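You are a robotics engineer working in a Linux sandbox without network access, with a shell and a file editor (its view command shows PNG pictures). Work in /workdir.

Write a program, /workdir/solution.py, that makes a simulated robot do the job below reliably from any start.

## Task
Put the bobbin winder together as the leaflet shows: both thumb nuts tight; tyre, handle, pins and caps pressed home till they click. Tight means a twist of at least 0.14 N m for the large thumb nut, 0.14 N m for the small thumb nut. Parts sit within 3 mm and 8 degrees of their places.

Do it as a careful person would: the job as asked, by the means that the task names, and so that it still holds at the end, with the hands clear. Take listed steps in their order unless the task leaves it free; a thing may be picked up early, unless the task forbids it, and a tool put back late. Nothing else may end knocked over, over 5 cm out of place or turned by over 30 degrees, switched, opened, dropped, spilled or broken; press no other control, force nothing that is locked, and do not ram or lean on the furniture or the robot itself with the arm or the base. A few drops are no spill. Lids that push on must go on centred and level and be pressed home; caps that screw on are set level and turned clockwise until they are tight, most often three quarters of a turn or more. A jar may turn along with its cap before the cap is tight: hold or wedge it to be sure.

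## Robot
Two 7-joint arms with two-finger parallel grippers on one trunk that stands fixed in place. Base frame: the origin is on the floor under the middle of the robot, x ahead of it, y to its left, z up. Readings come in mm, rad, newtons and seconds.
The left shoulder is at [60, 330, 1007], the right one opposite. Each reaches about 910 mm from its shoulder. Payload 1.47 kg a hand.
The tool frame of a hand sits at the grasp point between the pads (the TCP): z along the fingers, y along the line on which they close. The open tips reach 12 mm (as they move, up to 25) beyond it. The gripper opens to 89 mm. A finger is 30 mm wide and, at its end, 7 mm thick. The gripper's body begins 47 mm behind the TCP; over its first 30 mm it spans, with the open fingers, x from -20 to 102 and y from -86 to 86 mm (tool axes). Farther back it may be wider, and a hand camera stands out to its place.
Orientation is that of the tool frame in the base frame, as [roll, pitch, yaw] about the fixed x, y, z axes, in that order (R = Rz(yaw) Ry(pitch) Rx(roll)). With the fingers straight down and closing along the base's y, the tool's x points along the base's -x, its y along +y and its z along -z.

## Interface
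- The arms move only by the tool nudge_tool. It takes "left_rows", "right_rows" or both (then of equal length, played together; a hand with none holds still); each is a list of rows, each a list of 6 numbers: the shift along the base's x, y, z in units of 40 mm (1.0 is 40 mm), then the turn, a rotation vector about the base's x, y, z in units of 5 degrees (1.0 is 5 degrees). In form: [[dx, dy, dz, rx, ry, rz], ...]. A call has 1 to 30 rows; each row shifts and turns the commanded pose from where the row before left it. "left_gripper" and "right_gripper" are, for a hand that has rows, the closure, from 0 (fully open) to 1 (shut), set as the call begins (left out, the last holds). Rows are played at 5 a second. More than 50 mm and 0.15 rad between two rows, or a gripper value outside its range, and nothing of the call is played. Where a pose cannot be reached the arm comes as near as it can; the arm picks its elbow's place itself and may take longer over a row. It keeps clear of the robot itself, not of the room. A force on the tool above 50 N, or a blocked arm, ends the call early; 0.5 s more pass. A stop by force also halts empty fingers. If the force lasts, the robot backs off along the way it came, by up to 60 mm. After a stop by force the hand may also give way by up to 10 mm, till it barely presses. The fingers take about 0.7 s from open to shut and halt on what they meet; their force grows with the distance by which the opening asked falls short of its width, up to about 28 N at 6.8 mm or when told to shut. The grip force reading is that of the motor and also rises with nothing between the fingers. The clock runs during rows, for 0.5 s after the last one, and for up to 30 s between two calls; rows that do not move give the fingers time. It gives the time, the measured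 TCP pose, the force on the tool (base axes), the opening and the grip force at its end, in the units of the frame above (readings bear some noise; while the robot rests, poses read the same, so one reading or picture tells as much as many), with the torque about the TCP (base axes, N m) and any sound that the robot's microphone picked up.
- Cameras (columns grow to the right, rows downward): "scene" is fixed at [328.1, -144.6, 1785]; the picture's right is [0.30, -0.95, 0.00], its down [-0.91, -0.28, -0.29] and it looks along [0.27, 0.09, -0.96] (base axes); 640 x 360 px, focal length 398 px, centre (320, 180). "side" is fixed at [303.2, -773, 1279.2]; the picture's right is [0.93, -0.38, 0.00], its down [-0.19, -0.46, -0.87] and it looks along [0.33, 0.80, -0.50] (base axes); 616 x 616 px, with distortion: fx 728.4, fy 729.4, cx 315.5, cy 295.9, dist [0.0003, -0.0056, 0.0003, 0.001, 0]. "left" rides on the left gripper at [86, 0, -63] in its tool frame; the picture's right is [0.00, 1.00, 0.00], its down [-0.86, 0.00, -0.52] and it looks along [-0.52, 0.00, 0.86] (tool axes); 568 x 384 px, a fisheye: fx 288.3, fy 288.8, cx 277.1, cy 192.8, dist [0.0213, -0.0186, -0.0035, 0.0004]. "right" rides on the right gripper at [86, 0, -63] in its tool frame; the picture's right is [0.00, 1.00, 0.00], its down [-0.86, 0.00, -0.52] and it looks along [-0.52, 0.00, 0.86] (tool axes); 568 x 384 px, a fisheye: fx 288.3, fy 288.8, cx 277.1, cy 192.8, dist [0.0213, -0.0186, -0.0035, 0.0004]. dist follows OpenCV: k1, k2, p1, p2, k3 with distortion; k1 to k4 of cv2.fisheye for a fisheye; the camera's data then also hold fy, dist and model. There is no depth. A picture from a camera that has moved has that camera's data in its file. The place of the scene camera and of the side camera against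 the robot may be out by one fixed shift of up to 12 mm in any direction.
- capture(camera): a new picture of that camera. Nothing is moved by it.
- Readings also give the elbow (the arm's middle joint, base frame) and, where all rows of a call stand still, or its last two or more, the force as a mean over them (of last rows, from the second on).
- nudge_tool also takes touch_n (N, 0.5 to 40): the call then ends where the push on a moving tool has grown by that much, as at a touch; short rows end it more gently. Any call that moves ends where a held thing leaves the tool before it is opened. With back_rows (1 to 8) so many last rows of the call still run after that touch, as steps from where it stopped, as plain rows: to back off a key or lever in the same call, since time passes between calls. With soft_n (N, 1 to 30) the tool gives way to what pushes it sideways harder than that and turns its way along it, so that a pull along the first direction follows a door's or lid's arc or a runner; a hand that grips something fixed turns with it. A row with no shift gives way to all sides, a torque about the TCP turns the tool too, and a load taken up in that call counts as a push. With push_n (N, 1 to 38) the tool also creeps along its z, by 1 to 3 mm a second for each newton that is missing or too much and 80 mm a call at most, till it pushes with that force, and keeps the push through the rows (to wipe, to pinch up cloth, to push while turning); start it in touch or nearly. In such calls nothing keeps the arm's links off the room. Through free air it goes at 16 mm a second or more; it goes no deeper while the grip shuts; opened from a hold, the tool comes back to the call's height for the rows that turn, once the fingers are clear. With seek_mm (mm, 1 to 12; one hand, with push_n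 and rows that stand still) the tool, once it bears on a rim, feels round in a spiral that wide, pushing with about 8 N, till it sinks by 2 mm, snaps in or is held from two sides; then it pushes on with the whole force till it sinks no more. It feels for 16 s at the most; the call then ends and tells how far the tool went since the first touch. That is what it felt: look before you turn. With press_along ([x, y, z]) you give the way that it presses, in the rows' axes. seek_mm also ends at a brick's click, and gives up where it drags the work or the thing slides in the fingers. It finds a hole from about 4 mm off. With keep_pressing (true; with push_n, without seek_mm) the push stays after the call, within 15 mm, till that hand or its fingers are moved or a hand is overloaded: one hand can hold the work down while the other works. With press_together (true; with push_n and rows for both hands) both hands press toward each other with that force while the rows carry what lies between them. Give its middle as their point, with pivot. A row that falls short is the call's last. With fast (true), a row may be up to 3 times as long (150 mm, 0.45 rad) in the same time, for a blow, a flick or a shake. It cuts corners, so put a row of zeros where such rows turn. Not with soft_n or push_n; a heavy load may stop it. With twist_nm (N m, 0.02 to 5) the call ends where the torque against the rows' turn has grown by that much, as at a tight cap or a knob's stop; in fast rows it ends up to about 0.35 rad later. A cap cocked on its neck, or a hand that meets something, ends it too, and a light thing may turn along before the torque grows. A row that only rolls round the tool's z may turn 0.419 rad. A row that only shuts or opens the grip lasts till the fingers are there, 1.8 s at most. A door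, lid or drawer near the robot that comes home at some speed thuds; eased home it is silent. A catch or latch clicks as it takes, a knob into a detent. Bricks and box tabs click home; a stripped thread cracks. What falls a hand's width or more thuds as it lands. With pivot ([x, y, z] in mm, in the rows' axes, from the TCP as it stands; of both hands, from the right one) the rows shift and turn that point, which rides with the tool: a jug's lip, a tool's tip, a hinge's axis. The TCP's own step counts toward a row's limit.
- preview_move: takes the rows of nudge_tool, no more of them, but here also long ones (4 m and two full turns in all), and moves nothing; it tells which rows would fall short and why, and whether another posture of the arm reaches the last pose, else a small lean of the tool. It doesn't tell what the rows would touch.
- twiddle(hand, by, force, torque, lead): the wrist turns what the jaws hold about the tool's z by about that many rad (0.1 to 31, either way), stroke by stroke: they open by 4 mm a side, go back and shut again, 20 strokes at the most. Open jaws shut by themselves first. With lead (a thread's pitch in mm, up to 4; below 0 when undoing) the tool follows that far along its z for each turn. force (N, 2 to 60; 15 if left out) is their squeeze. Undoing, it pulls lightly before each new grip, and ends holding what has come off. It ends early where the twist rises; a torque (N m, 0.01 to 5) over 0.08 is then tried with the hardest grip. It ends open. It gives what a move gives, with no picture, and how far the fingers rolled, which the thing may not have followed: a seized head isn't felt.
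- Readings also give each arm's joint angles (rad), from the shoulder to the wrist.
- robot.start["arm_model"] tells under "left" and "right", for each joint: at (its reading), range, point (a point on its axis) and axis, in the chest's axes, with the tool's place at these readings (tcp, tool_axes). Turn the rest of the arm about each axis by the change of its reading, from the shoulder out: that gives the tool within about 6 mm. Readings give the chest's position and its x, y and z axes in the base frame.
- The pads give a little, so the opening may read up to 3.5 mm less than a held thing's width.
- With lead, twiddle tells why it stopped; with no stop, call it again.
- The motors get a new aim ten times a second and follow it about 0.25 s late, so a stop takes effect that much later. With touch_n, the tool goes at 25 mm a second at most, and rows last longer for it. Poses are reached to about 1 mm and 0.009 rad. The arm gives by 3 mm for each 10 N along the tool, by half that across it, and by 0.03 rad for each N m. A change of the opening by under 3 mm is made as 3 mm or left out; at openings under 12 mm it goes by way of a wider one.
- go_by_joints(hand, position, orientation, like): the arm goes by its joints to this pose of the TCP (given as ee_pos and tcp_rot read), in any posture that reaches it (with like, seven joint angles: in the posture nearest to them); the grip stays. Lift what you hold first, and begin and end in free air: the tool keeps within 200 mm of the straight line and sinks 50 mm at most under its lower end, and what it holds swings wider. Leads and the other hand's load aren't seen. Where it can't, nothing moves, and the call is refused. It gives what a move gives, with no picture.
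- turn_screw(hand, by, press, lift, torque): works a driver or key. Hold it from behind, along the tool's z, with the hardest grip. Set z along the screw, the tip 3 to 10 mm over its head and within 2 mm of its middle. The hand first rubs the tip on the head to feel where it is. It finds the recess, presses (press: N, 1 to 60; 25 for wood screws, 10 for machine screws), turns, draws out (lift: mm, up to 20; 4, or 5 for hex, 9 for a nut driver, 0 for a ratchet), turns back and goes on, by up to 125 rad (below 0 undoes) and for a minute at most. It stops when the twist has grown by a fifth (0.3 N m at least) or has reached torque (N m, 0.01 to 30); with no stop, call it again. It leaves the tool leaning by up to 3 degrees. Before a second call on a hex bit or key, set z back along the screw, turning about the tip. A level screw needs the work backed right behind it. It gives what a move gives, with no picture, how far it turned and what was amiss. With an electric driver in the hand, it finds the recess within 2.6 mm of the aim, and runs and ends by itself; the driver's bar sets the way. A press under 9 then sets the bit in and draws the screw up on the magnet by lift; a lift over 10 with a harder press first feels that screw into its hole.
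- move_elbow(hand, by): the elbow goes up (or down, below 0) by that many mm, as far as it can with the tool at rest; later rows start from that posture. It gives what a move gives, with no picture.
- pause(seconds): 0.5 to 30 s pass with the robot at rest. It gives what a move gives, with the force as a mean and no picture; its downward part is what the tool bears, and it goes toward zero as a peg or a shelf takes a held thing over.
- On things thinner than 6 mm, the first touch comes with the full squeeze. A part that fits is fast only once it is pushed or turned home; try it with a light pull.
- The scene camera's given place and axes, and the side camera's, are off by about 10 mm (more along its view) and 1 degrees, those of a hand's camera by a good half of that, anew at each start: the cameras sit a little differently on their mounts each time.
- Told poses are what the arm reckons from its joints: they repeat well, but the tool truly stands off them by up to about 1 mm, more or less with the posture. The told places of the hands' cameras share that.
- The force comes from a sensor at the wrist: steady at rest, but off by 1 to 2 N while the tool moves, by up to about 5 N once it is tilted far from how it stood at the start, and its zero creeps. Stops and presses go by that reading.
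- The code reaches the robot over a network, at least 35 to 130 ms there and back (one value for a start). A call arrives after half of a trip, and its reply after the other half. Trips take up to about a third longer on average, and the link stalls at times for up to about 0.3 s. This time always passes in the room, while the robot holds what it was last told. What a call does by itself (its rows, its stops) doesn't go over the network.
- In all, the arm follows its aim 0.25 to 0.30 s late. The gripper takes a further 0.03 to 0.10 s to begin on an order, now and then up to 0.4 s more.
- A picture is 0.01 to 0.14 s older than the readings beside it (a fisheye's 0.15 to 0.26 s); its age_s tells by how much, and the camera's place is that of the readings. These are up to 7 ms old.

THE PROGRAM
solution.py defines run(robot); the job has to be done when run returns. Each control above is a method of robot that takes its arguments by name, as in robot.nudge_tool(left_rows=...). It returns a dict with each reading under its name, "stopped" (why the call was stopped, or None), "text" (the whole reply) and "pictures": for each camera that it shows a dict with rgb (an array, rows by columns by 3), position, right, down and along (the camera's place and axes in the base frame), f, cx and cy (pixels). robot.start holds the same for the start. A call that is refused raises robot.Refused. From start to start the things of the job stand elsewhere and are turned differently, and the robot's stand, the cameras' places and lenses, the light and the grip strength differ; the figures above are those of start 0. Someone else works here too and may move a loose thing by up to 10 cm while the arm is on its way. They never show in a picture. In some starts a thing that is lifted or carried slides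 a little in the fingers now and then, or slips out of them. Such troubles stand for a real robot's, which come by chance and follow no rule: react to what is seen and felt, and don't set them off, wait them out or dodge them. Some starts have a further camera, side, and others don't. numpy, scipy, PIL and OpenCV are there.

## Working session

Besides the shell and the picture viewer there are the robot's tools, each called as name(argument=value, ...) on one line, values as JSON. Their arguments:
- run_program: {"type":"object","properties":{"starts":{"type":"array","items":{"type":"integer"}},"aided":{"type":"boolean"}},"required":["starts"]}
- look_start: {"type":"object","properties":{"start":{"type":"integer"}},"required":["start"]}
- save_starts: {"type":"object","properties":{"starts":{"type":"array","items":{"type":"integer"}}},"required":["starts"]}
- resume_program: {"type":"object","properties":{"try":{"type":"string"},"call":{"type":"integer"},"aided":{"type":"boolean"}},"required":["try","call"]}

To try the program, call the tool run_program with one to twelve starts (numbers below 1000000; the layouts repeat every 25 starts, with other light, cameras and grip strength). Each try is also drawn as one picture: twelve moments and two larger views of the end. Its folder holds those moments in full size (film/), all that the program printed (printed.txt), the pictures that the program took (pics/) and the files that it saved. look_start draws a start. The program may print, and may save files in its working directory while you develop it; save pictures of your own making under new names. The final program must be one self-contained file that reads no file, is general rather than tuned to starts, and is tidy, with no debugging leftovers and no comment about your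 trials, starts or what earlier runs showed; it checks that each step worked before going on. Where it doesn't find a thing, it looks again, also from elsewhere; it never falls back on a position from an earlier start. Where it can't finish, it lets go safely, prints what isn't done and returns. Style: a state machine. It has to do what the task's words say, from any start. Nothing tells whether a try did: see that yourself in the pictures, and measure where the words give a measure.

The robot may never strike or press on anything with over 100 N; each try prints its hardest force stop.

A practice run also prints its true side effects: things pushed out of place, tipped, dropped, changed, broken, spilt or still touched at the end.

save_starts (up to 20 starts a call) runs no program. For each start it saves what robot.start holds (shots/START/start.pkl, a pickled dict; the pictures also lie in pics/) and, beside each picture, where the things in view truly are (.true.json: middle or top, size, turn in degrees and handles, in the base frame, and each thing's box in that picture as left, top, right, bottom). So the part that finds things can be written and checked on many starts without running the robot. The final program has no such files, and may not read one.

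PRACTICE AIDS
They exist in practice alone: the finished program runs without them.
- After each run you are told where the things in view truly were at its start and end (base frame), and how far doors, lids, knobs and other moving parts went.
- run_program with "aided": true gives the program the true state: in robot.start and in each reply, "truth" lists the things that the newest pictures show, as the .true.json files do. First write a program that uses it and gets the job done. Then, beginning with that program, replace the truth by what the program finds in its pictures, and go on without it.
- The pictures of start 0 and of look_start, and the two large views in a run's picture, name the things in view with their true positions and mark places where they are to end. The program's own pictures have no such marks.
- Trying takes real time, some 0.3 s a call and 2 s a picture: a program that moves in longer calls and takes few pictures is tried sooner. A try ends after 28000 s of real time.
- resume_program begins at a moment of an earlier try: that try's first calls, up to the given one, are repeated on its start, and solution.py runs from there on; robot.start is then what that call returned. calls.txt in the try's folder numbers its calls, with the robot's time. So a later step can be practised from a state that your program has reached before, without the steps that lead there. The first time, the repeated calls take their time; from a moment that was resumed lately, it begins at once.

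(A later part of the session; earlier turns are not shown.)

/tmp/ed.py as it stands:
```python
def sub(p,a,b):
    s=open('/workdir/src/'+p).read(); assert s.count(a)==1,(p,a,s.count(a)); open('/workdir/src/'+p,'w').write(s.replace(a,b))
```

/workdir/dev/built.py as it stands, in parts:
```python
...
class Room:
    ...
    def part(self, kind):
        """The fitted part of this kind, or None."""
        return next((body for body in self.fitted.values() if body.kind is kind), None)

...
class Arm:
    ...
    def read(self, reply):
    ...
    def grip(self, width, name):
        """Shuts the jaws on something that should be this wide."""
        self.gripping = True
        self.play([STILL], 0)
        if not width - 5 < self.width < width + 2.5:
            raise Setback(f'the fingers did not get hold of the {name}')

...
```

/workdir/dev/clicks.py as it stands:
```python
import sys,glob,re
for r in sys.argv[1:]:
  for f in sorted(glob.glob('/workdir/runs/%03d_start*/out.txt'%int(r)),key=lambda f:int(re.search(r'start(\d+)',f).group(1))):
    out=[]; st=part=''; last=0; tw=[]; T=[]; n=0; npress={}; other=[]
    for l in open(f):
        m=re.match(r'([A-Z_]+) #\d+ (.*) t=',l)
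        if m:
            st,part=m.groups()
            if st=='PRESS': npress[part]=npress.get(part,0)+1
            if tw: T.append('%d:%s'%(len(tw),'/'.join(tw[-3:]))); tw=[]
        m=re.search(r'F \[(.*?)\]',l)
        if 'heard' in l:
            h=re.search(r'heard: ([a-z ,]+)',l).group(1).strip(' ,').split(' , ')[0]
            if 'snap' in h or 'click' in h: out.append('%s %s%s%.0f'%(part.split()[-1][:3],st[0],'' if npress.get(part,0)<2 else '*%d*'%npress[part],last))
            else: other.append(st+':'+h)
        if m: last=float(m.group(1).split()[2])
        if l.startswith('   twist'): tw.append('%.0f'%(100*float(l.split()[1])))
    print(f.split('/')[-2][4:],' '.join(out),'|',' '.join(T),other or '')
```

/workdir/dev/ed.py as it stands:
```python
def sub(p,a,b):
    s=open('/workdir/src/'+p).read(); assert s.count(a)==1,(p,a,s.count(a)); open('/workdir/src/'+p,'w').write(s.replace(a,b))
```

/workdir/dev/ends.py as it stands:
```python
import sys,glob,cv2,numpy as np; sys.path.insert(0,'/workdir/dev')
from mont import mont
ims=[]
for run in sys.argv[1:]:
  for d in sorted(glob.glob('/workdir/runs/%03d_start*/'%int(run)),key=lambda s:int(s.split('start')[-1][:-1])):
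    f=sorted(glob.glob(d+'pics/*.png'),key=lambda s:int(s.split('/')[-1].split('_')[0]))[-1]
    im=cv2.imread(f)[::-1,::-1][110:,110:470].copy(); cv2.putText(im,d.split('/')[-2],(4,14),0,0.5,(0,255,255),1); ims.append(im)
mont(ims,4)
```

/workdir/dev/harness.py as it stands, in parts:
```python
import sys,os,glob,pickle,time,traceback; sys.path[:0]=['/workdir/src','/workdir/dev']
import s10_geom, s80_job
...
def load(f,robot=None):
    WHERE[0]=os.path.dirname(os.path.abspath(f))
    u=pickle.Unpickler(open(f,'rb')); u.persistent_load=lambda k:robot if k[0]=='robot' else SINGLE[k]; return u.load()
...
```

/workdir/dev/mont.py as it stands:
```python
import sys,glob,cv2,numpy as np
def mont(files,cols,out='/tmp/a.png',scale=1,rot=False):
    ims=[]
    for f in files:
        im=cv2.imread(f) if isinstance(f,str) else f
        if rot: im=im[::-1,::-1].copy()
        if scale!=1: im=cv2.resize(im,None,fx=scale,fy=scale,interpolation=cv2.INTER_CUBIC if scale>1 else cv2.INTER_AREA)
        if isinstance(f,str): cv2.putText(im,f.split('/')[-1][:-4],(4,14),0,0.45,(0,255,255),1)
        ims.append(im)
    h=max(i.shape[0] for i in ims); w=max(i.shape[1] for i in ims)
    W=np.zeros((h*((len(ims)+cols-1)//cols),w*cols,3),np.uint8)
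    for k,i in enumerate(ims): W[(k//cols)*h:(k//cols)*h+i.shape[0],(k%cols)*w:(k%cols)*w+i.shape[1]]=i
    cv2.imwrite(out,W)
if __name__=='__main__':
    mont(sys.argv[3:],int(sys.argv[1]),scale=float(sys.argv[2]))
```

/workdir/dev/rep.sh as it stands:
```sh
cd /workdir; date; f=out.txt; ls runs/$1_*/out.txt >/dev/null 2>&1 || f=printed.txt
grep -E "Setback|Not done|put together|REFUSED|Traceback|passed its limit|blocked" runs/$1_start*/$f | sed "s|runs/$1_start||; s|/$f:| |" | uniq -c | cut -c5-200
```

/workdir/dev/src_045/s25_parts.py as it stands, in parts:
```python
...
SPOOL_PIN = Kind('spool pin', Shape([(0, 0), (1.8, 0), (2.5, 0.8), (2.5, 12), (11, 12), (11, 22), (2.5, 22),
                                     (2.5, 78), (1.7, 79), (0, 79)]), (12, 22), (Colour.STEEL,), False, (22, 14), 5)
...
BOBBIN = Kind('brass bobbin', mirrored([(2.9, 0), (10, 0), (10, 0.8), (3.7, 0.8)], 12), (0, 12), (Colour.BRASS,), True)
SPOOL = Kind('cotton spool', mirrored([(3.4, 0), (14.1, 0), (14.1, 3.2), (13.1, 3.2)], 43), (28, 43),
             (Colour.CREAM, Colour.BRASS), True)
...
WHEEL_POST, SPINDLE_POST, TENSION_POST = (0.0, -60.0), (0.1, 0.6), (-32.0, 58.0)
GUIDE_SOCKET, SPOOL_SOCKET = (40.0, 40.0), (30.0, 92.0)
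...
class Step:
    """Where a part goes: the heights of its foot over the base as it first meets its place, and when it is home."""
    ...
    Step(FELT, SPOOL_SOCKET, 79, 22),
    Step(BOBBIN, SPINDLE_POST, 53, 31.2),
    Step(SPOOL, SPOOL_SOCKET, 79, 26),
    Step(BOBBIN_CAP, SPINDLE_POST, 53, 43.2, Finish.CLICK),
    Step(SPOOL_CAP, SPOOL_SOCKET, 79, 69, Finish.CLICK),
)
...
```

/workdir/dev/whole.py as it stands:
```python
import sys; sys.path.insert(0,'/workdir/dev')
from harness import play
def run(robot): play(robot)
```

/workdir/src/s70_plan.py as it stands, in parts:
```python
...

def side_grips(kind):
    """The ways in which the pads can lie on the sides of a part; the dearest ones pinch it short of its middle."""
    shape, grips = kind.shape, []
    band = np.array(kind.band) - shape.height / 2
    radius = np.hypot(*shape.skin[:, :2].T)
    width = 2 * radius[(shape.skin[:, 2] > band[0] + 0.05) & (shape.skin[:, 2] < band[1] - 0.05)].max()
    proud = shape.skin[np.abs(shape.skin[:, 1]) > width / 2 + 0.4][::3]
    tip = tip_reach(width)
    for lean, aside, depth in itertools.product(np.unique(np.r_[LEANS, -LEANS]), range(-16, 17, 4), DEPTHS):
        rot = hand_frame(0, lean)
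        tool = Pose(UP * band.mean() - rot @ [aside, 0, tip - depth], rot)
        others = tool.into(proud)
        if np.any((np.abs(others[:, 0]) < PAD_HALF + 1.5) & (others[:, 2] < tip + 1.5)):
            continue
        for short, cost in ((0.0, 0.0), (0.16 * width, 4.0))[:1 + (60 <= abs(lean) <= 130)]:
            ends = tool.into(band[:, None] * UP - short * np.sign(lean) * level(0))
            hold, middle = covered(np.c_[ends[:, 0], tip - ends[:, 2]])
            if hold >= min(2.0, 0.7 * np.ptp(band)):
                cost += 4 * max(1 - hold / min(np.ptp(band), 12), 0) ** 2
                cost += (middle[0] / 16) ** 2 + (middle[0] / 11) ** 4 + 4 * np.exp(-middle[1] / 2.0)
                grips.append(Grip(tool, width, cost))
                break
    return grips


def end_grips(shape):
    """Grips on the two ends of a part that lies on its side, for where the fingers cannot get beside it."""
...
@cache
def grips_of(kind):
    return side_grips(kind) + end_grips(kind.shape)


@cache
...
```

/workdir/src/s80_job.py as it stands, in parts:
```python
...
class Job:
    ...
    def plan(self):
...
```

View /tmp/a.png

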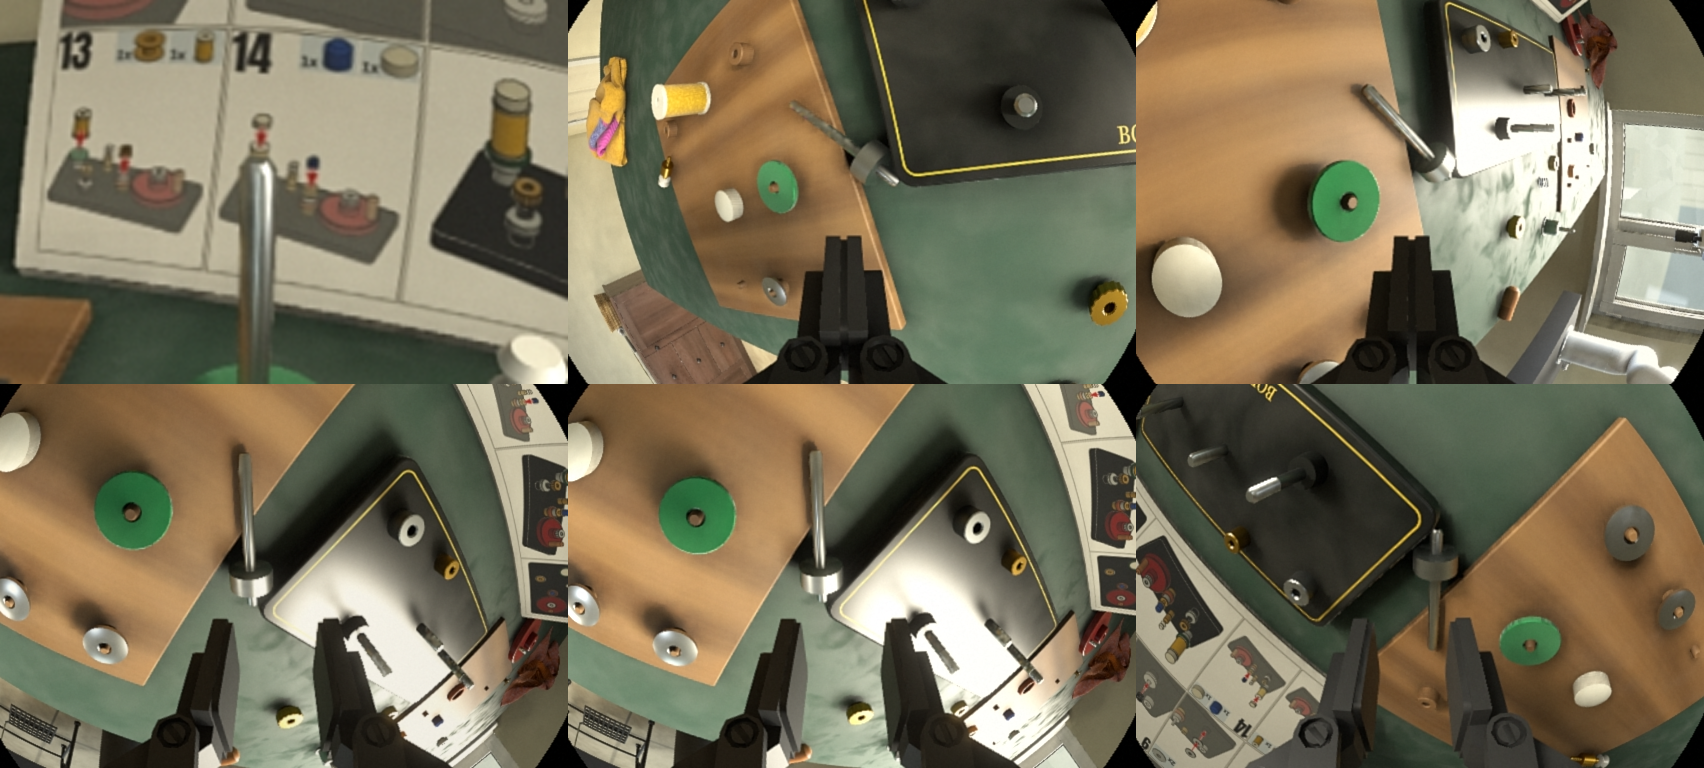

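```bash
cd /workdir && grep -h -A12 "^PRESS.*spool pin" runs/057_*/out.txt | grep " w [0-9]\.[0-9] " | head -3 | cut -c1-120; cat > /tmp/e.py <<'E'
import sys,re; sys.path.insert(0,'/workdir/dev')
from ed import sub
sub('s70_plan.py','''def side_grips(kind):
    """The ways in which the pads can lie on the sides of a part; the dearest ones pinch it short of its middle."""
    shape, grips = kind.shape, []
    band = np.array(kind.band) - shape.height / 2
''','''def side_grips(shape, band):
    """The ways in which the pads can lie on the sides of a part; the dearest ones pinch it short of its middle."""
    band, grips = np.array(band) - shape.height / 2, []
''')
sub('s70_plan.py','''@cache
def grips_of(kind):
    return side_grips(kind) + end_grips(kind.shape)
''','''def stem_grips(kind):
    """Grips across a stem that lies flat, for where the fingers cannot get beside the rest of the part."""
    grips = side_grips(kind.shape, kind.push_face[0] + np.array([4, 44])) if kind.stem else []
    return [replace(grip, cost=grip.cost + 2) for grip in grips if abs(grip.tool.rot[2, 2]) < 0.4 and grip.cost < 4]


@cache
def grips_of(kind):
    return side_grips(kind.shape, kind.band) + end_grips(kind.shape) + stem_grips(kind)
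''')
sub('s25_parts.py','''    Step(BOBBIN, SPINDLE_POST, 53, 31.2),
    Step(SPOOL, SPOOL_SOCKET, 79, 26),
''','''    Step(SPOOL, SPOOL_SOCKET, 79, 26),
    Step(BOBBIN, SPINDLE_POST, 53, 31.2),
''')
E
python /tmp/e.py
cat > /tmp/t.py <<'E'
import sys; sys.path.insert(0,'/workdir/dev')
from harness import *
print(len(stem_grips(SPOOL_PIN)),len(grips_of(SPOOL_PIN)))
for d in sorted(glob.glob('/workdir/runs/062_start96/')+glob.glob('/workdir/runs/057_start*/')+glob.glob('/workdir/runs/038_start*/')):
    txt=open(d+'out.txt').read()
    for n in re.findall(r'^PLAN #(\d+) spool pin',txt,re.M):
        f=glob.glob(d+'ck/%04d_PLAN.pkl'%int(n))
        if not f: continue
        try: job,state=load(f[0])
        except Exception as e: print('x',e); continue
        old=re.search(r'PICK #%s .*\n(.*)'%n,txt); t=time.time()
        try: s=job.plan(); c=job.carry; r='%s w%.0f cost %.1f grip %.1f %s %s'%(s.name,c.take.grip.width,c.cost,c.take.grip.cost,c.take,c.put)
        except Setback as e: r=str(e)
        if 'w5 ' in r or '96' in d or 'no way' in r: print(d[-12:-1],n,r,'| was',old and old[1][:20],'%.0fs'%(time.time()-t))
E
python /tmp/t.py
```

```text
    #1143 tcp [38.  91.1 54.3] F [ 1.1  2.8 -0.4] w 6.0  
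    #1146 tcp [35.7 91.3 54.5] F [0.2 2.5 6. ] w 6.0  
    #1147 tcp [35.4 91.  52.8] F [1.9 1.7 7.6] w 6.0  heard: snap
552 4212
038_start51 937 PICK w5 cost 2.5 grip 2.3 [l l2 to9 y0 top o13 c0.0] [l l1 to-93 y0 top o13 c0.2] | was   carry 2.7 grip 2.0 1s
057_start96 1109 PICK w5 cost 4.4 grip 3.9 [l l0 to-127 y-0 top o13 c0.4] [l l9 to-6 y-0 top o13 c0.1] | was None 1s
057_start96 1126 PICK w5 cost 3.8 grip 2.9 [l l0 to-127 y-0 top o13 c0.7] [l l9 to-67 y-0 top o13 c0.3] | was   carry 7.5 grip 6.4 1s
057_start96 1241 PICK w5 cost 5.2 grip 3.9 [l l0 to51 y-0 low o13 c0.2] [l l9 to-6 y-0 top o13 c1.1] | was   carry 8.9 grip 6.5 1s
057_start96 1268 PICK w22 cost 8.8 grip 1.4 [l l59 to-70 y-0 top o30 c4.1] [l l40 to-65 y0 low o30 c3.3] | was   carry 8.8 grip 1.8 1s
062_start96 192 PICK w5 cost 4.4 grip 3.9 [l l0 to-128 y-0 top o13 c0.4] [l l9 to-14 y-0 top o13 c0.1] | was None 1s
062_start96 209 PICK w5 cost 3.6 grip 2.9 [l l1 to53 y-0 low o13 c0.2] [l l9 to77 y-0 top o13 c0.5] | was   carry 8.4 grip 5.5 1s
062_start96 354 PICK w5 cost 5.1 grip 3.9 [l l0 to-129 y-0 top o13 c0.2] [l l9 to17 y-0 top o13 c1.0] | was   carry 9.0 grip 6.5 1s
062_start96 391 PICK w5 cost 6.6 grip 4.3 [l l13 to87 y-7 top o13 c1.5] [l l1 to76 y0 top o13 c0.7] | was   carry 15.9 grip 8. 1s
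```

```bash
cd /workdir && python dev/build.py /tmp/built.py && cp dev/whole.py solution.py
```

```text
unused: ['_', '__init__', '__matmul__', 'inspect', 'leave', 'pick', 'recover', 'screw', 'set_down', 'survey', 'turn_wheel', 'verify']
undefined: []
2813 lines; long: 0
```

run_program(starts=[121,100,101,102,103,104,105,106,107,108,109,110])

```text
start 121: the program ran to its end; ended at 2116 s after 1475 calls; force stops 1, the hardest at 50 N; side effects: none; picture: runs/063_start121/film.png
truly, at the start (base frame, mm): brass spacer middle [648.0, -29.0, 745.0], turned 114.0 degrees; brass spacer middle [623.0, -108.0, 753.0], turned -75.0 degrees; bobbin spindle middle [565.0, -10.0, 761.0], turned -18.0 degrees; brass bobbin middle [807.0, -332.0, 746.0], turned -83.0 degrees; drive wheel middle [864.0, -201.0, 757.0], turned 140.0 degrees; tension disc middle [615.0, 265.0, 758.0], turned -83.0 degrees; tension disc middle [607.0, 325.0, 758.0], turned -83.0 degrees; tension spring middle [632.0, 16.0, 746.0], turned -143.0 degrees; felt pad middle [687.0, 290.0, 758.0], turned -83.0 degrees; cotton spool middle [772.0, 371.0, 769.0], turned -83.0 degrees; rubber tyre middle [721.0, -116.0, 752.0], turned 83.0 degrees; bobbin cap middle [672.0, -160.0, 755.0], turned -90.0 degrees; large thumb nut middle [630.0, -348.0, 747.0], turned 161.0 degrees; crank handle middle [523.0, 115.0, 748.0], turned 68.0 degrees; small thumb nut middle [607.0, 104.0, 746.0], turned -168.0 degrees; spool pin middle [707.0, 239.0, 751.0], turned -44.0 degrees
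truly, at the end (base frame, mm): brass spacer middle [737.0, 91.0, 761.0], turned 115.0 degrees; brass spacer middle [737.0, 31.0, 761.0], turned -58.0 degrees; bobbin spindle middle [737.0, 91.0, 787.0], turned -11.0 degrees; brass bobbin middle [737.0, 92.0, 793.0], turned -53.0 degrees; drive wheel middle [737.0, 31.0, 779.0], turned -91.0 degrees; tension disc middle [705.0, 149.0, 773.0], turned -128.0 degrees; tension disc middle [704.0, 149.0, 768.0], turned -83.0 degrees; tension spring middle [705.0, 149.0, 782.0], turned -157.0 degrees; felt pad middle [766.0, 183.0, 780.0], turned -97.0 degrees; cotton spool middle [765.0, 183.0, 804.0], turned -98.0 degrees; rubber tyre middle [737.0, 91.0, 773.0], turned 93.0 degrees; bobbin cap middle [737.0, 91.0, 808.0], turned -157.0 degrees; large thumb nut middle [736.0, 31.0, 798.0], turned -168.0 degrees; crank handle middle [736.0, -2.0, 796.0], turned -85.0 degrees; small thumb nut middle [705.0, 149.0, 794.0], turned -95.0 degrees; spool pin middle [766.0, 183.0, 795.0], turned 90.0 degrees

start 100: the program ran to its end; ended at 2185 s after 1619 calls; force stops 0; side effects: none; picture: runs/063_start100/film.png
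truly, at the start (base frame, mm): brass spacer middle [837.0, -165.0, 745.0], turned 104.0 degrees; brass spacer middle [639.0, -24.0, 745.0], turned 78.0 degrees; bobbin spindle middle [713.0, -350.0, 761.0], turned -34.0 degrees; brass bobbin middle [832.0, -22.0, 746.0], turned -97.0 degrees; drive wheel middle [620.0, -376.0, 753.0], turned -7.0 degrees; tension disc middle [607.0, 302.0, 758.0], turned -94.0 degrees; tension disc middle [611.0, 362.0, 758.0], turned -94.0 degrees; tension spring middle [532.0, 411.0, 746.0], turned -57.0 degrees; felt pad middle [683.0, 313.0, 758.0], turned -94.0 degrees; cotton spool middle [782.0, 376.0, 769.0], turned -94.0 degrees; rubber tyre middle [728.0, -61.0, 751.0], turned 151.0 degrees; bobbin cap middle [672.0, -160.0, 755.0], turned -90.0 degrees; large thumb nut middle [566.0, -34.0, 747.0], turned -174.0 degrees; crank handle middle [590.0, 65.0, 749.0], turned 62.0 degrees; small thumb nut middle [723.0, 452.0, 754.0], turned -116.0 degrees; spool pin middle [751.0, 337.0, 756.0], turned 168.0 degrees
truly, at the end (base frame, mm): brass spacer middle [737.0, 30.0, 761.0], turned 13.0 degrees; brass spacer middle [736.0, 91.0, 761.0], turned 116.0 degrees; bobbin spindle middle [736.0, 91.0, 787.0], turned -11.0 degrees; brass bobbin middle [736.0, 91.0, 793.0], turned -74.0 degrees; drive wheel middle [737.0, 31.0, 779.0], turned -90.0 degrees; tension disc middle [705.0, 148.0, 768.0], turned 178.0 degrees; tension disc middle [705.0, 148.0, 773.0], turned -150.0 degrees; tension spring middle [706.0, 149.0, 782.0], turned -154.0 degrees; felt pad middle [767.0, 183.0, 780.0], turned -111.0 degrees; cotton spool middle [767.0, 183.0, 803.0], turned -108.0 degrees; rubber tyre middle [736.0, 91.0, 773.0],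 turned -138.0 degrees; bobbin cap middle [736.0, 91.0, 808.0], turned -71.0 degrees; large thumb nut middle [737.0, 30.0, 797.0], turned -159.0 degrees; crank handle middle [737.0, -2.0, 796.0], turned 112.0 degrees; small thumb nut middle [705.0, 148.0, 794.0], turned 154.0 degrees; spool pin middle [767.0, 182.0, 795.0], turned 60.0 degrees

start 101: the program ran to its end; ended at 2448 s after 1775 calls; force stops 0; side effects: none; picture: runs/063_start101/film.png
truly, at the start (base frame, mm): brass spacer middle [760.0, -270.0, 753.0], turned 30.0 degrees; brass spacer middle [775.0, -224.0, 753.0], turned 119.0 degrees; bobbin spindle middle [589.0, 28.0, 761.0], turned 120.0 degrees; brass bobbin middle [624.0, -390.0, 754.0], turned -103.0 degrees; drive wheel middle [759.0, -408.0, 761.0], turned -166.0 degrees; tension disc middle [607.0, 179.0, 758.0], turned -92.0 degrees; tension disc middle [608.0, 239.0, 758.0], turned -92.0 degrees; tension spring middle [688.0, 337.0, 754.0], turned -14.0 degrees; felt pad middle [682.0, 192.0, 758.0], turned -91.0 degrees; cotton spool middle [779.0, 259.0, 769.0], turned -92.0 degrees; rubber tyre middle [627.0, -98.0, 744.0], turned 155.0 degrees; bobbin cap middle [668.0, -270.0, 755.0], turned -88.0 degrees; large thumb nut middle [570.0, -235.0, 755.0], turned 62.0 degrees; crank handle middle [811.0, -182.0, 756.0], turned -12.0 degrees; small thumb nut middle [736.0, 429.0, 746.0], turned 125.0 degrees; spool pin middle [728.0, 171.0, 756.0], turned 59.0 degrees
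truly, at the end (base frame, mm): brass spacer middle [737.0, -70.0, 761.0], turned 38.0 degrees; brass spacer middle [737.0, -9.0, 761.0], turned 120.0 degrees; bobbin spindle middle [736.0, -9.0, 787.0], turned 120.0 degrees; brass bobbin middle [736.0, -9.0, 793.0], turned -73.0 degrees; drive wheel middle [737.0, -69.0, 779.0], turned -89.0 degrees; tension disc middle [705.0, 48.0, 773.0], turned -101.0 degrees; tension disc middle [704.0, 48.0, 768.0], turned -153.0 degrees; tension spring middle [705.0, 49.0, 782.0], turned -69.0 degrees; felt pad middle [767.0, 82.0, 780.0], turned -105.0 degrees; cotton spool middle [767.0, 82.0, 803.0], turned -106.0 degrees; rubber tyre middle [736.0, -9.0, 773.0], turned 155.0 degrees; bobbin cap middle [736.0, -9.0, 808.0], turned -82.0 degrees; large thumb nut middle [737.0, -70.0, 798.0], turned 85.0 degrees; crank handle middle [737.0, -102.0, 796.0], turned 61.0 degrees; small thumb nut middle [705.0, 48.0, 794.0], turned 76.0 degrees; spool pin middle [767.0, 82.0, 795.0], turned 90.0 degrees

start 102: the program ran to its end; ended at 2419 s after 1757 calls; force stops 0; side effects: none; picture: runs/063_start102/film.png
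truly, at the start (base frame, mm): brass spacer middle [640.0, -291.0, 753.0], turned -76.0 degrees; brass spacer middle [563.0, 43.0, 745.0], turned -168.0 degrees; bobbin spindle middle [587.0, -441.0, 749.0], turned 12.0 degrees; brass bobbin middle [532.0, -241.0, 746.0], turned 19.0 degrees; drive wheel middle [806.0, -366.0, 761.0], turned 87.0 degrees; tension disc middle [604.0, 189.0, 758.0], turned -91.0 degrees; tension disc middle [605.0, 249.0, 758.0], turned -91.0 degrees; tension spring middle [661.0, 472.0, 746.0], turned 168.0 degrees; felt pad middle [679.0, 204.0, 758.0], turned -91.0 degrees; cotton spool middle [775.0, 273.0, 769.0], turned -91.0 degrees; rubber tyre middle [682.0, -439.0, 744.0], turned -17.0 degrees; bobbin cap middle [672.0, -260.0, 755.0], turned -90.0 degrees; large thumb nut middle [720.0, -249.0, 755.0], turned 149.0 degrees; crank handle middle [816.0, 12.0, 748.0], turned 89.0 degrees; small thumb nut middle [768.0, 221.0, 754.0], turned 33.0 degrees; spool pin middle [529.0, 271.0, 748.0], turned -133.0 degrees
truly, at the end (base frame, mm): brass spacer middle [736.0, -9.0, 761.0], turned -57.0 degrees; brass spacer middle [736.0, -69.0, 761.0], turned 40.0 degrees; bobbin spindle middle [736.0, -9.0, 787.0], turned 65.0 degrees; brass bobbin middle [736.0, -9.0, 793.0], turned 41.0 degrees; drive wheel middle [736.0, -69.0, 779.0], turned -89.0 degrees; tension disc middle [705.0, 48.0, 773.0], turned 23.0 degrees; tension disc middle [705.0, 48.0, 768.0], turned 31.0 degrees; tension spring middle [705.0, 48.0, 782.0], turned 121.0 degrees; felt pad middle [766.0, 82.0, 780.0], turned -57.0 degrees; cotton spool middle [766.0, 82.0, 803.0], turned -113.0 degrees; rubber tyre middle [736.0, -9.0, 773.0], turned 8.0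 degrees; bobbin cap middle [736.0, -9.0, 808.0], turned 7.0 degrees; large thumb nut middle [736.0, -70.0, 798.0], turned 172.0 degrees; crank handle middle [737.0, -102.0, 796.0], turned -120.0 degrees; small thumb nut middle [705.0, 48.0, 794.0], turned 138.0 degrees; spool pin middle [767.0, 82.0, 795.0], turned -94.0 degrees

start 103: the program ran to its end; ended at 2356 s after 1733 calls; force stops 0; side effects: none; picture: runs/063_start103/film.png
truly, at the start (base frame, mm): brass spacer middle [613.0, -12.0, 745.0], turned 63.0 degrees; brass spacer middle [830.0, 112.0, 745.0], turned 41.0 degrees; bobbin spindle middle [623.0, 108.0, 761.0], turned -121.0 degrees; brass bobbin middle [595.0, -350.0, 746.0], turned 106.0 degrees; drive wheel middle [720.0, -304.0, 761.0], turned -159.0 degrees; tension disc middle [597.0, 289.0, 758.0], turned -88.0 degrees; tension disc middle [596.0, 349.0, 758.0], turned -88.0 degrees; tension spring middle [747.0, 322.0, 754.0], turned 114.0 degrees; felt pad middle [672.0, 306.0, 758.0], turned -88.0 degrees; cotton spool middle [765.0, 379.0, 769.0], turned -88.0 degrees; rubber tyre middle [522.0, -288.0, 744.0], turned -13.0 degrees; bobbin cap middle [672.0, -160.0, 755.0], turned -90.0 degrees; large thumb nut middle [679.0, -394.0, 747.0], turned -112.0 degrees; crank handle middle [609.0, 60.0, 748.0], turned -99.0 degrees; small thumb nut middle [634.0, 544.0, 746.0], turned -7.0 degrees; spool pin middle [781.0, 250.0, 751.0], turned -29.0 degrees
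truly, at the end (base frame, mm): brass spacer middle [736.0, 91.0, 761.0], turned 71.0 degrees; brass spacer middle [736.0, 31.0, 761.0], turned 33.0 degrees; bobbin spindle middle [736.0, 91.0, 787.0], turned -129.0 degrees; brass bobbin middle [736.0, 91.0, 793.0], turned 136.0 degrees; drive wheel middle [737.0, 31.0, 779.0], turned -90.0 degrees; tension disc middle [704.0, 148.0, 773.0], turned -14.0 degrees; tension disc middle [705.0, 148.0, 768.0], turned -171.0 degrees; tension spring middle [705.0, 149.0, 782.0], turned 67.0 degrees; felt pad middle [767.0, 183.0, 780.0], turned -80.0 degrees; cotton spool middle [766.0, 182.0, 803.0], turned -112.0 degrees; rubber tyre middle [736.0, 91.0, 773.0], turned 31.0 degrees; bobbin cap middle [736.0, 91.0, 808.0], turned -75.0 degrees; large thumb nut middle [737.0, 30.0, 798.0], turned -74.0 degrees; crank handle middle [736.0, -2.0, 796.0], turned 112.0 degrees; small thumb nut middle [704.0, 148.0, 794.0], turned 22.0 degrees; spool pin middle [766.0, 183.0, 795.0], turned 90.0 degrees

start 104: the program ran to its end; ended at 2325 s after 1692 calls; force stops 0; side effects: none; picture: runs/063_start104/film.png
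truly, at the start (base frame, mm): brass spacer middle [698.0, -404.0, 753.0], turned -134.0 degrees; brass spacer middle [525.0, -239.0, 745.0], turned 9.0 degrees; bobbin spindle middle [564.0, -132.0, 761.0], turned -35.0 degrees; brass bobbin middle [584.0, -469.0, 746.0], turned -96.0 degrees; drive wheel middle [803.0, -390.0, 761.0], turned 39.0 degrees; tension disc middle [602.0, 180.0, 758.0], turned -90.0 degrees; tension disc middle [602.0, 240.0, 758.0], turned -90.0 degrees; tension spring middle [532.0, 229.0, 746.0], turned 179.0 degrees; felt pad middle [677.0, 195.0, 758.0], turned -90.0 degrees; cotton spool middle [772.0, 265.0, 769.0], turned -90.0 degrees; rubber tyre middle [559.0, -389.0, 749.0], turned 59.0 degrees; bobbin cap middle [672.0, -260.0, 755.0], turned -90.0 degrees; large thumb nut middle [619.0, -261.0, 755.0], turned 143.0 degrees; crank handle middle [697.0, -202.0, 757.0], turned 128.0 degrees; small thumb nut middle [722.0, 190.0, 754.0], turned -62.0 degrees; spool pin middle [624.0, 457.0, 748.0], turned 9.0 degrees
truly, at the end (base frame, mm): brass spacer middle [737.0, -9.0, 761.0], turned 129.0 degrees; brass spacer middle [736.0, -69.0, 761.0], turned 26.0 degrees; bobbin spindle middle [737.0, -9.0, 787.0], turned -22.0 degrees; brass bobbin middle [737.0, -9.0, 793.0], turned -50.0 degrees; drive wheel middle [736.0, -69.0, 779.0], turned -90.0 degrees; tension disc middle [704.0, 49.0, 773.0], turned -99.0 degrees; tension disc middle [705.0, 48.0, 768.0], turned -112.0 degrees; tension spring middle [705.0, 48.0, 782.0], turned 171.0 degrees; felt pad middle [766.0, 82.0, 780.0], turned -97.0 degrees; cotton spool middle [767.0, 82.0, 803.0], turned -113.0 degrees; rubber tyre middle [737.0, -9.0, 773.0], turned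 89.0 degrees; bobbin cap middle [737.0, -9.0, 808.0], turned 8.0 degrees; large thumb nut middle [736.0, -70.0, 798.0], turned 167.0 degrees; crank handle middle [736.0, -102.0, 796.0], turned 85.0 degrees; small thumb nut middle [705.0, 49.0, 794.0], turned -72.0 degrees; spool pin middle [767.0, 83.0, 795.0], turned 90.0 degrees

start 105: the program ran to its end; ended at 2086 s after 1557 calls; force stops 0; side effects: none; picture: runs/063_start105/film.png
truly, at the start (base frame, mm): brass spacer middle [547.0, -117.0, 745.0], turned 172.0 degrees; brass spacer middle [607.0, -64.0, 745.0], turned -110.0 degrees; bobbin spindle middle [817.0, -268.0, 769.0], turned 51.0 degrees; brass bobbin middle [725.0, -150.0, 750.0], turned -177.0 degrees; drive wheel middle [690.0, -374.0, 761.0], turned -180.0 degrees; tension disc middle [602.0, 180.0, 758.0], turned -90.0 degrees; tension disc middle [602.0, 240.0, 758.0], turned -90.0 degrees; tension spring middle [540.0, 16.0, 746.0], turned 156.0 degrees; felt pad middle [677.0, 195.0, 758.0], turned -90.0 degrees; cotton spool middle [772.0, 265.0, 769.0], turned -90.0 degrees; rubber tyre middle [624.0, -501.0, 744.0], turned 56.0 degrees; bobbin cap middle [672.0, -260.0, 755.0], turned -90.0 degrees; large thumb nut middle [616.0, -282.0, 755.0], turned 61.0 degrees; crank handle middle [527.0, -176.0, 748.0], turned 101.0 degrees; small thumb nut middle [836.0, 348.0, 749.0], turned -16.0 degrees; spool pin middle [811.0, 445.0, 748.0], turned -55.0 degrees
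truly, at the end (base frame, mm): brass spacer middle [737.0, -9.0, 761.0], turned 161.0 degrees; brass spacer middle [736.0, -69.0, 761.0], turned -112.0 degrees; bobbin spindle middle [737.0, -9.0, 787.0], turned 75.0 degrees; brass bobbin middle [737.0, -9.0, 793.0], turned 143.0 degrees; drive wheel middle [737.0, -69.0, 779.0], turned -91.0 degrees; tension disc middle [705.0, 48.0, 773.0], turned -107.0 degrees; tension disc middle [705.0, 48.0, 768.0], turned -112.0 degrees; tension spring middle [705.0, 48.0, 782.0], turned 156.0 degrees; felt pad middle [767.0, 82.0, 780.0], turned -97.0 degrees; cotton spool middle [765.0, 83.0, 803.0], turned -112.0 degrees; rubber tyre middle [737.0, -9.0, 773.0], turned 118.0 degrees; bobbin cap middle [737.0, -9.0, 808.0], turned -86.0 degrees; large thumb nut middle [737.0, -70.0, 798.0], turned 129.0 degrees; crank handle middle [736.0, -102.0, 796.0], turned -149.0 degrees; small thumb nut middle [704.0, 48.0, 794.0], turned -42.0 degrees; spool pin middle [766.0, 83.0, 795.0], turned 90.0 degrees

start 106: the program ran to its end; ended at 2194 s after 1564 calls; force stops 0; side effects: none; picture: runs/063_start106/film.png
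truly, at the start (base frame, mm): brass spacer middle [642.0, -225.0, 753.0], turned -70.0 degrees; brass spacer middle [630.0, -84.0, 745.0], turned 11.0 degrees; bobbin spindle middle [812.0, -171.0, 769.0], turned -128.0 degrees; brass bobbin middle [519.0, -251.0, 746.0], turned -41.0 degrees; drive wheel middle [682.0, -397.0, 761.0], turned 88.0 degrees; tension disc middle [591.0, 220.0, 758.0], turned -99.0 degrees; tension disc middle [600.0, 279.0, 758.0], turned -99.0 degrees; tension spring middle [600.0, 38.0, 746.0], turned 35.0 degrees; felt pad middle [667.0, 223.0, 758.0], turned -99.0 degrees; cotton spool middle [772.0, 278.0, 769.0], turned -99.0 degrees; rubber tyre middle [541.0, -120.0, 744.0], turned 132.0 degrees; bobbin cap middle [672.0, -260.0, 755.0], turned -90.0 degrees; large thumb nut middle [530.0, -327.0, 747.0], turned -151.0 degrees; crank handle middle [512.0, -42.0, 749.0], turned -148.0 degrees; small thumb nut middle [514.0, 403.0, 746.0], turned -68.0 degrees; spool pin middle [833.0, 402.0, 751.0], turned 139.0 degrees
truly, at the end (base frame, mm): brass spacer middle [737.0, -69.0, 761.0], turned -61.0 degrees; brass spacer middle [736.0, -9.0, 761.0], turned 3.0 degrees; bobbin spindle middle [737.0, -9.0, 787.0], turned -121.0 degrees; brass bobbin middle [737.0, -9.0, 793.0], turned -27.0 degrees; drive wheel middle [737.0, -69.0, 779.0], turned -89.0 degrees; tension disc middle [705.0, 49.0, 768.0], turned 14.0 degrees; tension disc middle [705.0, 48.0, 773.0], turned -129.0 degrees; tension spring middle [705.0, 48.0, 782.0], turned 36.0 degrees; felt pad middle [767.0, 82.0, 780.0], turned -116.0 degrees; cotton spool middle [767.0, 82.0, 804.0], turned -119.0 degrees; rubber tyre middle [737.0, -9.0, 773.0], turned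 130.0 degrees; bobbin cap middle [737.0, -9.0, 808.0], turned -86.0 degrees; large thumb nut middle [737.0, -70.0, 798.0], turned -123.0 degrees; crank handle middle [737.0, -102.0, 796.0], turned -24.0 degrees; small thumb nut middle [705.0, 48.0, 794.0], turned -113.0 degrees; spool pin middle [766.0, 83.0, 795.0], turned 113.0 degrees

start 107: the program ran to its end; ended at 2019 s after 1466 calls; force stops 0; side effects: none; picture: runs/063_start107/film.png
truly, at the start (base frame, mm): brass spacer middle [556.0, -286.0, 749.0], turned 98.0 degrees; brass spacer middle [595.0, 93.0, 745.0], turned 100.0 degrees; bobbin spindle middle [716.0, -194.0, 769.0], turned -26.0 degrees; brass bobbin middle [656.0, -311.0, 754.0], turned -99.0 degrees; drive wheel middle [806.0, -367.0, 761.0], turned 153.0 degrees; tension disc middle [618.0, 182.0, 758.0], turned -86.0 degrees; tension disc middle [613.0, 242.0, 758.0], turned -86.0 degrees; tension spring middle [740.0, 324.0, 754.0], turned 16.0 degrees; felt pad middle [692.0, 203.0, 758.0], turned -86.0 degrees; cotton spool middle [781.0, 280.0, 769.0], turned -86.0 degrees; rubber tyre middle [586.0, -92.0, 744.0], turned -153.0 degrees; bobbin cap middle [672.0, -260.0, 755.0], turned -90.0 degrees; large thumb nut middle [617.0, -205.0, 755.0], turned 68.0 degrees; crank handle middle [643.0, -80.0, 748.0], turned -161.0 degrees; small thumb nut middle [758.0, 408.0, 749.0], turned 40.0 degrees; spool pin middle [593.0, 371.0, 754.0], turned 32.0 degrees
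truly, at the end (base frame, mm): brass spacer middle [737.0, -69.0, 761.0], turned -155.0 degrees; brass spacer middle [737.0, -9.0, 761.0], turned 78.0 degrees; bobbin spindle middle [737.0, -10.0, 787.0], turned -11.0 degrees; brass bobbin middle [737.0, -10.0, 793.0], turned -76.0 degrees; drive wheel middle [737.0, -69.0, 779.0], turned -88.0 degrees; tension disc middle [705.0, 48.0, 773.0], turned -101.0 degrees; tension disc middle [705.0, 49.0, 768.0], turned -108.0 degrees; tension spring middle [706.0, 48.0, 782.0], turned -6.0 degrees; felt pad middle [766.0, 83.0, 780.0], turned -99.0 degrees; cotton spool middle [766.0, 83.0, 803.0], turned -100.0 degrees; rubber tyre middle [737.0, -10.0, 773.0], turned -158.0 degrees; bobbin cap middle [737.0, -10.0, 808.0], turned -158.0 degrees; large thumb nut middle [737.0, -70.0, 798.0], turned 104.0 degrees; crank handle middle [738.0, -102.0, 796.0], turned -121.0 degrees; small thumb nut middle [705.0, 48.0, 794.0], turned -69.0 degrees; spool pin middle [767.0, 83.0, 795.0], turned 121.0 degrees

start 108: the program ran to its end; ended at 2142 s after 1592 calls; force stops 0; side effects: none; picture: runs/063_start108/film.png
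truly, at the start (base frame, mm): brass spacer middle [632.0, -347.0, 753.0], turned 30.0 degrees; brass spacer middle [636.0, -169.0, 753.0], turned 37.0 degrees; bobbin spindle middle [502.0, -20.0, 761.0], turned 81.0 degrees; brass bobbin middle [524.0, -78.0, 746.0], turned -6.0 degrees; drive wheel middle [500.0, -325.0, 759.0], turned -134.0 degrees; tension disc middle [552.0, 230.0, 758.0], turned -90.0 degrees; tension disc middle [552.0, 290.0, 758.0], turned -90.0 degrees; tension spring middle [565.0, 384.0, 754.0], turned -84.0 degrees; felt pad middle [627.0, 245.0, 758.0], turned -90.0 degrees; cotton spool middle [722.0, 315.0, 769.0], turned -90.0 degrees; rubber tyre middle [806.0, -201.0, 744.0], turned -2.0 degrees; bobbin cap middle [622.0, -210.0, 755.0], turned -90.0 degrees; large thumb nut middle [535.0, -146.0, 755.0], turned -84.0 degrees; crank handle middle [740.0, -213.0, 756.0], turned -137.0 degrees; small thumb nut middle [686.0, 198.0, 754.0], turned -146.0 degrees; spool pin middle [846.0, 313.0, 748.0], turned -160.0 degrees
truly, at the end (base frame, mm): brass spacer middle [687.0, -20.0, 761.0], turned -32.0 degrees; brass spacer middle [687.0, 40.0, 761.0], turned -45.0 degrees; bobbin spindle middle [686.0, 40.0, 787.0], turned 141.0 degrees; brass bobbin middle [686.0, 40.0, 793.0], turned -51.0 degrees; drive wheel middle [687.0, -20.0, 779.0], turned -91.0 degrees; tension disc middle [655.0, 98.0, 773.0], turned -175.0 degrees; tension disc middle [655.0, 98.0, 768.0], turned -22.0 degrees; tension spring middle [655.0, 98.0, 782.0], turned -161.0 degrees; felt pad middle [716.0, 132.0, 780.0], turned -82.0 degrees; cotton spool middle [716.0, 133.0, 803.0], turned 165.0 degrees; rubber tyre middle [686.0, 40.0, 773.0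], turned 20.0 degrees; bobbin cap middle [686.0, 40.0, 808.0], turned -78.0 degrees; large thumb nut middle [687.0, -20.0, 798.0], turned -59.0 degrees; crank handle middle [687.0, -53.0, 796.0], turned 69.0 degrees; small thumb nut middle [655.0, 98.0, 794.0], turned -72.0 degrees; spool pin middle [716.0, 132.0, 795.0], turned 120.0 degrees

start 109: the program ran to its end; ended at 2121 s after 1500 calls; force stops 0; side effects: none; picture: runs/063_start109/film.png
truly, at the start (base frame, mm): brass spacer middle [681.0, -288.0, 753.0], turned -97.0 degrees; brass spacer middle [659.0, -327.0, 745.0], turned 76.0 degrees; bobbin spindle middle [539.0, -156.0, 761.0], turned -140.0 degrees; brass bobbin middle [840.0, -24.0, 746.0], turned -95.0 degrees; drive wheel middle [844.0, -205.0, 759.0], turned -121.0 degrees; tension disc middle [589.0, 282.0, 758.0], turned -94.0 degrees; tension disc middle [593.0, 341.0, 758.0], turned -94.0 degrees; tension spring middle [643.0, 517.0, 746.0], turned -153.0 degrees; felt pad middle [664.0, 292.0, 758.0], turned -94.0 degrees; cotton spool middle [764.0, 355.0, 769.0], turned -94.0 degrees; rubber tyre middle [722.0, -238.0, 752.0], turned -121.0 degrees; bobbin cap middle [672.0, -160.0, 755.0], turned -90.0 degrees; large thumb nut middle [558.0, -36.0, 747.0], turned -155.0 degrees; crank handle middle [715.0, -94.0, 756.0], turned -66.0 degrees; small thumb nut middle [796.0, 284.0, 754.0], turned 109.0 degrees; spool pin middle [709.0, 299.0, 756.0], turned -90.0 degrees
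truly, at the end (base frame, mm): brass spacer middle [737.0, 30.0, 761.0], turned -75.0 degrees; brass spacer middle [737.0, 91.0, 761.0], turned -171.0 degrees; bobbin spindle middle [736.0, 91.0, 787.0], turned -126.0 degrees; brass bobbin middle [736.0, 91.0, 793.0], turned -80.0 degrees; drive wheel middle [737.0, 30.0, 779.0], turned -91.0 degrees; tension disc middle [705.0, 148.0, 773.0], turned -71.0 degrees; tension disc middle [705.0, 148.0, 768.0], turned 161.0 degrees; tension spring middle [705.0, 148.0, 782.0], turned 87.0 degrees; felt pad middle [767.0, 182.0, 780.0], turned -109.0 degrees; cotton spool middle [766.0, 182.0, 803.0], turned -117.0 degrees; rubber tyre middle [736.0, 91.0, 773.0], turned -92.0 degrees; bobbin cap middle [736.0, 91.0, 808.0], turned -45.0 degrees; large thumb nut middle [737.0, 30.0, 797.0], turned -147.0 degrees; crank handle middle [736.0, -3.0, 796.0], turned 173.0 degrees; small thumb nut middle [704.0, 148.0, 794.0], turned 81.0 degrees; spool pin middle [766.0, 182.0, 795.0], turned -120.0 degrees

start 110: the program ran to its end; ended at 2531 s after 1767 calls; force stops 0; side effects: none; picture: runs/063_start110/film.png
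truly, at the start (base frame, mm): brass spacer middle [625.0, 29.0, 745.0], turned 18.0 degrees; brass spacer middle [535.0, 43.0, 745.0], turned -27.0 degrees; bobbin spindle middle [565.0, -177.0, 761.0], turned 48.0 degrees; brass bobbin middle [587.0, -520.0, 746.0], turned -142.0 degrees; drive wheel middle [755.0, -452.0, 761.0], turned -72.0 degrees; tension disc middle [602.0, 130.0, 758.0], turned -90.0 degrees; tension disc middle [602.0, 190.0, 758.0], turned -90.0 degrees; tension spring middle [532.0, 157.0, 746.0], turned -176.0 degrees; felt pad middle [677.0, 145.0, 758.0], turned -90.0 degrees; cotton spool middle [772.0, 215.0, 769.0], turned -90.0 degrees; rubber tyre middle [560.0, -341.0, 750.0], turned -108.0 degrees; bobbin cap middle [672.0, -310.0, 755.0], turned -90.0 degrees; large thumb nut middle [509.0, -183.0, 747.0], turned -134.0 degrees; crank handle middle [543.0, -252.0, 748.0], turned -85.0 degrees; small thumb nut middle [685.0, 413.0, 746.0], turned -82.0 degrees; spool pin middle [579.0, -86.0, 748.0], turned -161.0 degrees
truly, at the end (base frame, mm): brass spacer middle [736.0, -60.0, 761.0], turned -4.0 degrees; brass spacer middle [736.0, -120.0, 761.0], turned -58.0 degrees; bobbin spindle middle [736.0, -59.0, 787.0], turned 51.0 degrees; brass bobbin middle [736.0, -59.0, 793.0], turned -171.0 degrees; drive wheel middle [736.0, -120.0, 779.0], turned -90.0 degrees; tension disc middle [705.0, -2.0, 773.0], turned -114.0 degrees; tension disc middle [705.0, -2.0, 768.0], turned -112.0 degrees; tension spring middle [705.0, -1.0, 782.0], turned 169.0 degrees; felt pad middle [766.0, 31.0, 780.0], turned -97.0 degrees; cotton spool middle [765.0, 32.0, 803.0], turned -104.0 degrees; rubber tyre middle [736.0, -59.0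, 773.0], turned -118.0 degrees; bobbin cap middle [736.0, -59.0, 808.0], turned -78.0 degrees; large thumb nut middle [736.0, -120.0, 798.0], turned -120.0 degrees; crank handle middle [736.0, -153.0, 796.0], turned 178.0 degrees; small thumb nut middle [704.0, -2.0, 794.0], turned -117.0 degrees; spool pin middle [766.0, 32.0, 795.0], turned -121.0 degrees
```

```bash
cd /workdir; sh dev/rep.sh 063 | cut -c1-260; python dev/clicks.py 63 | cut -c1-200; python dev/ends.py 63; grep -h -B6 -A3 "50 N\|force on the tool" runs/063_start121/out.txt | cut -c1-170 | head -24
```

```text
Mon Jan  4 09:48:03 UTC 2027
  1 100 The bobbin winder is put together.
  1 101 Setback in PICK: the thread guide slipped out of the fingers
  1 101 Setback in FIT: the small thumb nut slipped out of the fingers
  1 101 Setback in SET_DOWN: the felt pad slipped out of the fingers
  1 101 The bobbin winder is put together.
  1 102 Setback in PICK: the spool pin slipped out of the fingers
  1 102 The bobbin winder is put together.
  1 103 Setback in FIT: the small thumb nut slipped out of the fingers
  1 103 Setback in PICK: the thread guide slipped out of the fingers
  1 103 The bobbin winder is put together.
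  1 104 Setback in PICK: the fingers did not get hold of the spacer
  1 104 Setback in PICK: the spool pin slipped out of the fingers
  1 104 The bobbin winder is put together.
  1 105 Setback in VERIFY: the base was not seen where it had been
  1 105 The bobbin winder is put together.
  1 106 The bobbin winder is put together.
  1 107 The bobbin winder is put together.
  1 108 The bobbin winder is put together.
  1 109 The bobbin winder is put together.
  1 110 Setback in VERIFY: the base was not seen where it had been
  1 110 Setback in PICK: the fingers did not get hold of the brass bobbin
  1 110 The bobbin winder is put together.
  1 121     #269 foot [  0.3 -60.4   1.3] F [ 1.4 -0.7  1.6] w 19.2 {'touch_n': 4} stopped in row 9 (left hand): the force on the tool passed its limit at 50 N (the readings are from after the sto
  1 121 The bobbin winder is put together.
start100 tyr F14 han F9 pin F10 gui F20 cap F14 cap F14 | 3:-5/22/24 5:19/21/24 
start101 tyr F17 han F13 pin F10 gui F10 cap F20 cap F14 | 3:-9/21/24 3:-15/22/24 
start102 tyr F22 han F10 pin F14 gui F16 cap F20 cap F13 | 3:-16/24/28 6:19/20/22 
start103 tyr F18 han F10 pin F17 gui F18 cap F12 cap F14 | 3:-11/27/25 4:17/21/23 
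start104 tyr F20 han F14 pin F19 gui F17 cap F13 cap F17 | 3:-14/22/24 3:-2/24/26 
start105 tyr P27 han F7 pin F18 gui P24 cap P24 cap P24 | 4:18/21/22 5:16/18/27 
start106 tyr P21 han F13 pin F15 gui F20 cap P23 cap P24 | 6:17/21/23 8:18/21/29 
start107 tyr P28 han F7 pin F20 gui F14 cap F13 cap F25 | 3:-3/22/20 6:15/22/25 
start108 tyr F14 han F11 pin F20 gui F15 cap F22 cap F12 | 5:18/19/22 12:19/21/21 
start109 tyr F22 han F-1 pin P8 gui F14 cap F22 cap F21 | 3:-17/18/36 5:20/20/20 
start110 tyr P28 han P18 pin F12 gui F13 cap P9 cap P24 | 4:19/19/22 3:-13/22/22 
start121 tyr F21 han F16 pin F13 gui F18 cap F12 cap P25 | 3:-24/22/20 3:-8/22/20 
FIT #260 spacer t=348 cpu=45
   carried 13 lift 17 off 0.7 dq [ 0.04 -0.01 -0.07 -0.03  0.07  0.04 -0.03] None
   base 98 [737.25  90.6  756.26] 0.18
   held [ 0.73 -0.37 -0.05] 0.1 m 0.50 slid [ 0.49 -0.23 -0.37] 0.1 m 0.51
    #267 foot [  0.5 -60.8  43.3] F [0.5 0.3 0.2] w 19.2 {'touch_n': 4} 
    #268 foot [  0.4 -60.5   5.6] F [ 0.9  0.2 -0.1] w 19.2 {'touch_n': 6} 
    #269 foot [  0.3 -60.4   1.3] F [ 1.4 -0.7  1.6] w 19.2 {'touch_n': 4} stopped in row 9 (left hand): the force on the tool passed its limit at 50 N (the readings are 
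VERIFY #271 spacer t=365 cpu=45
    #273 tcp [ -3.  -58.7 103.4] F [0.7 0.4 0. ] w 0.0  
   base 74 [737.3   90.77 756.26] 0.1
```

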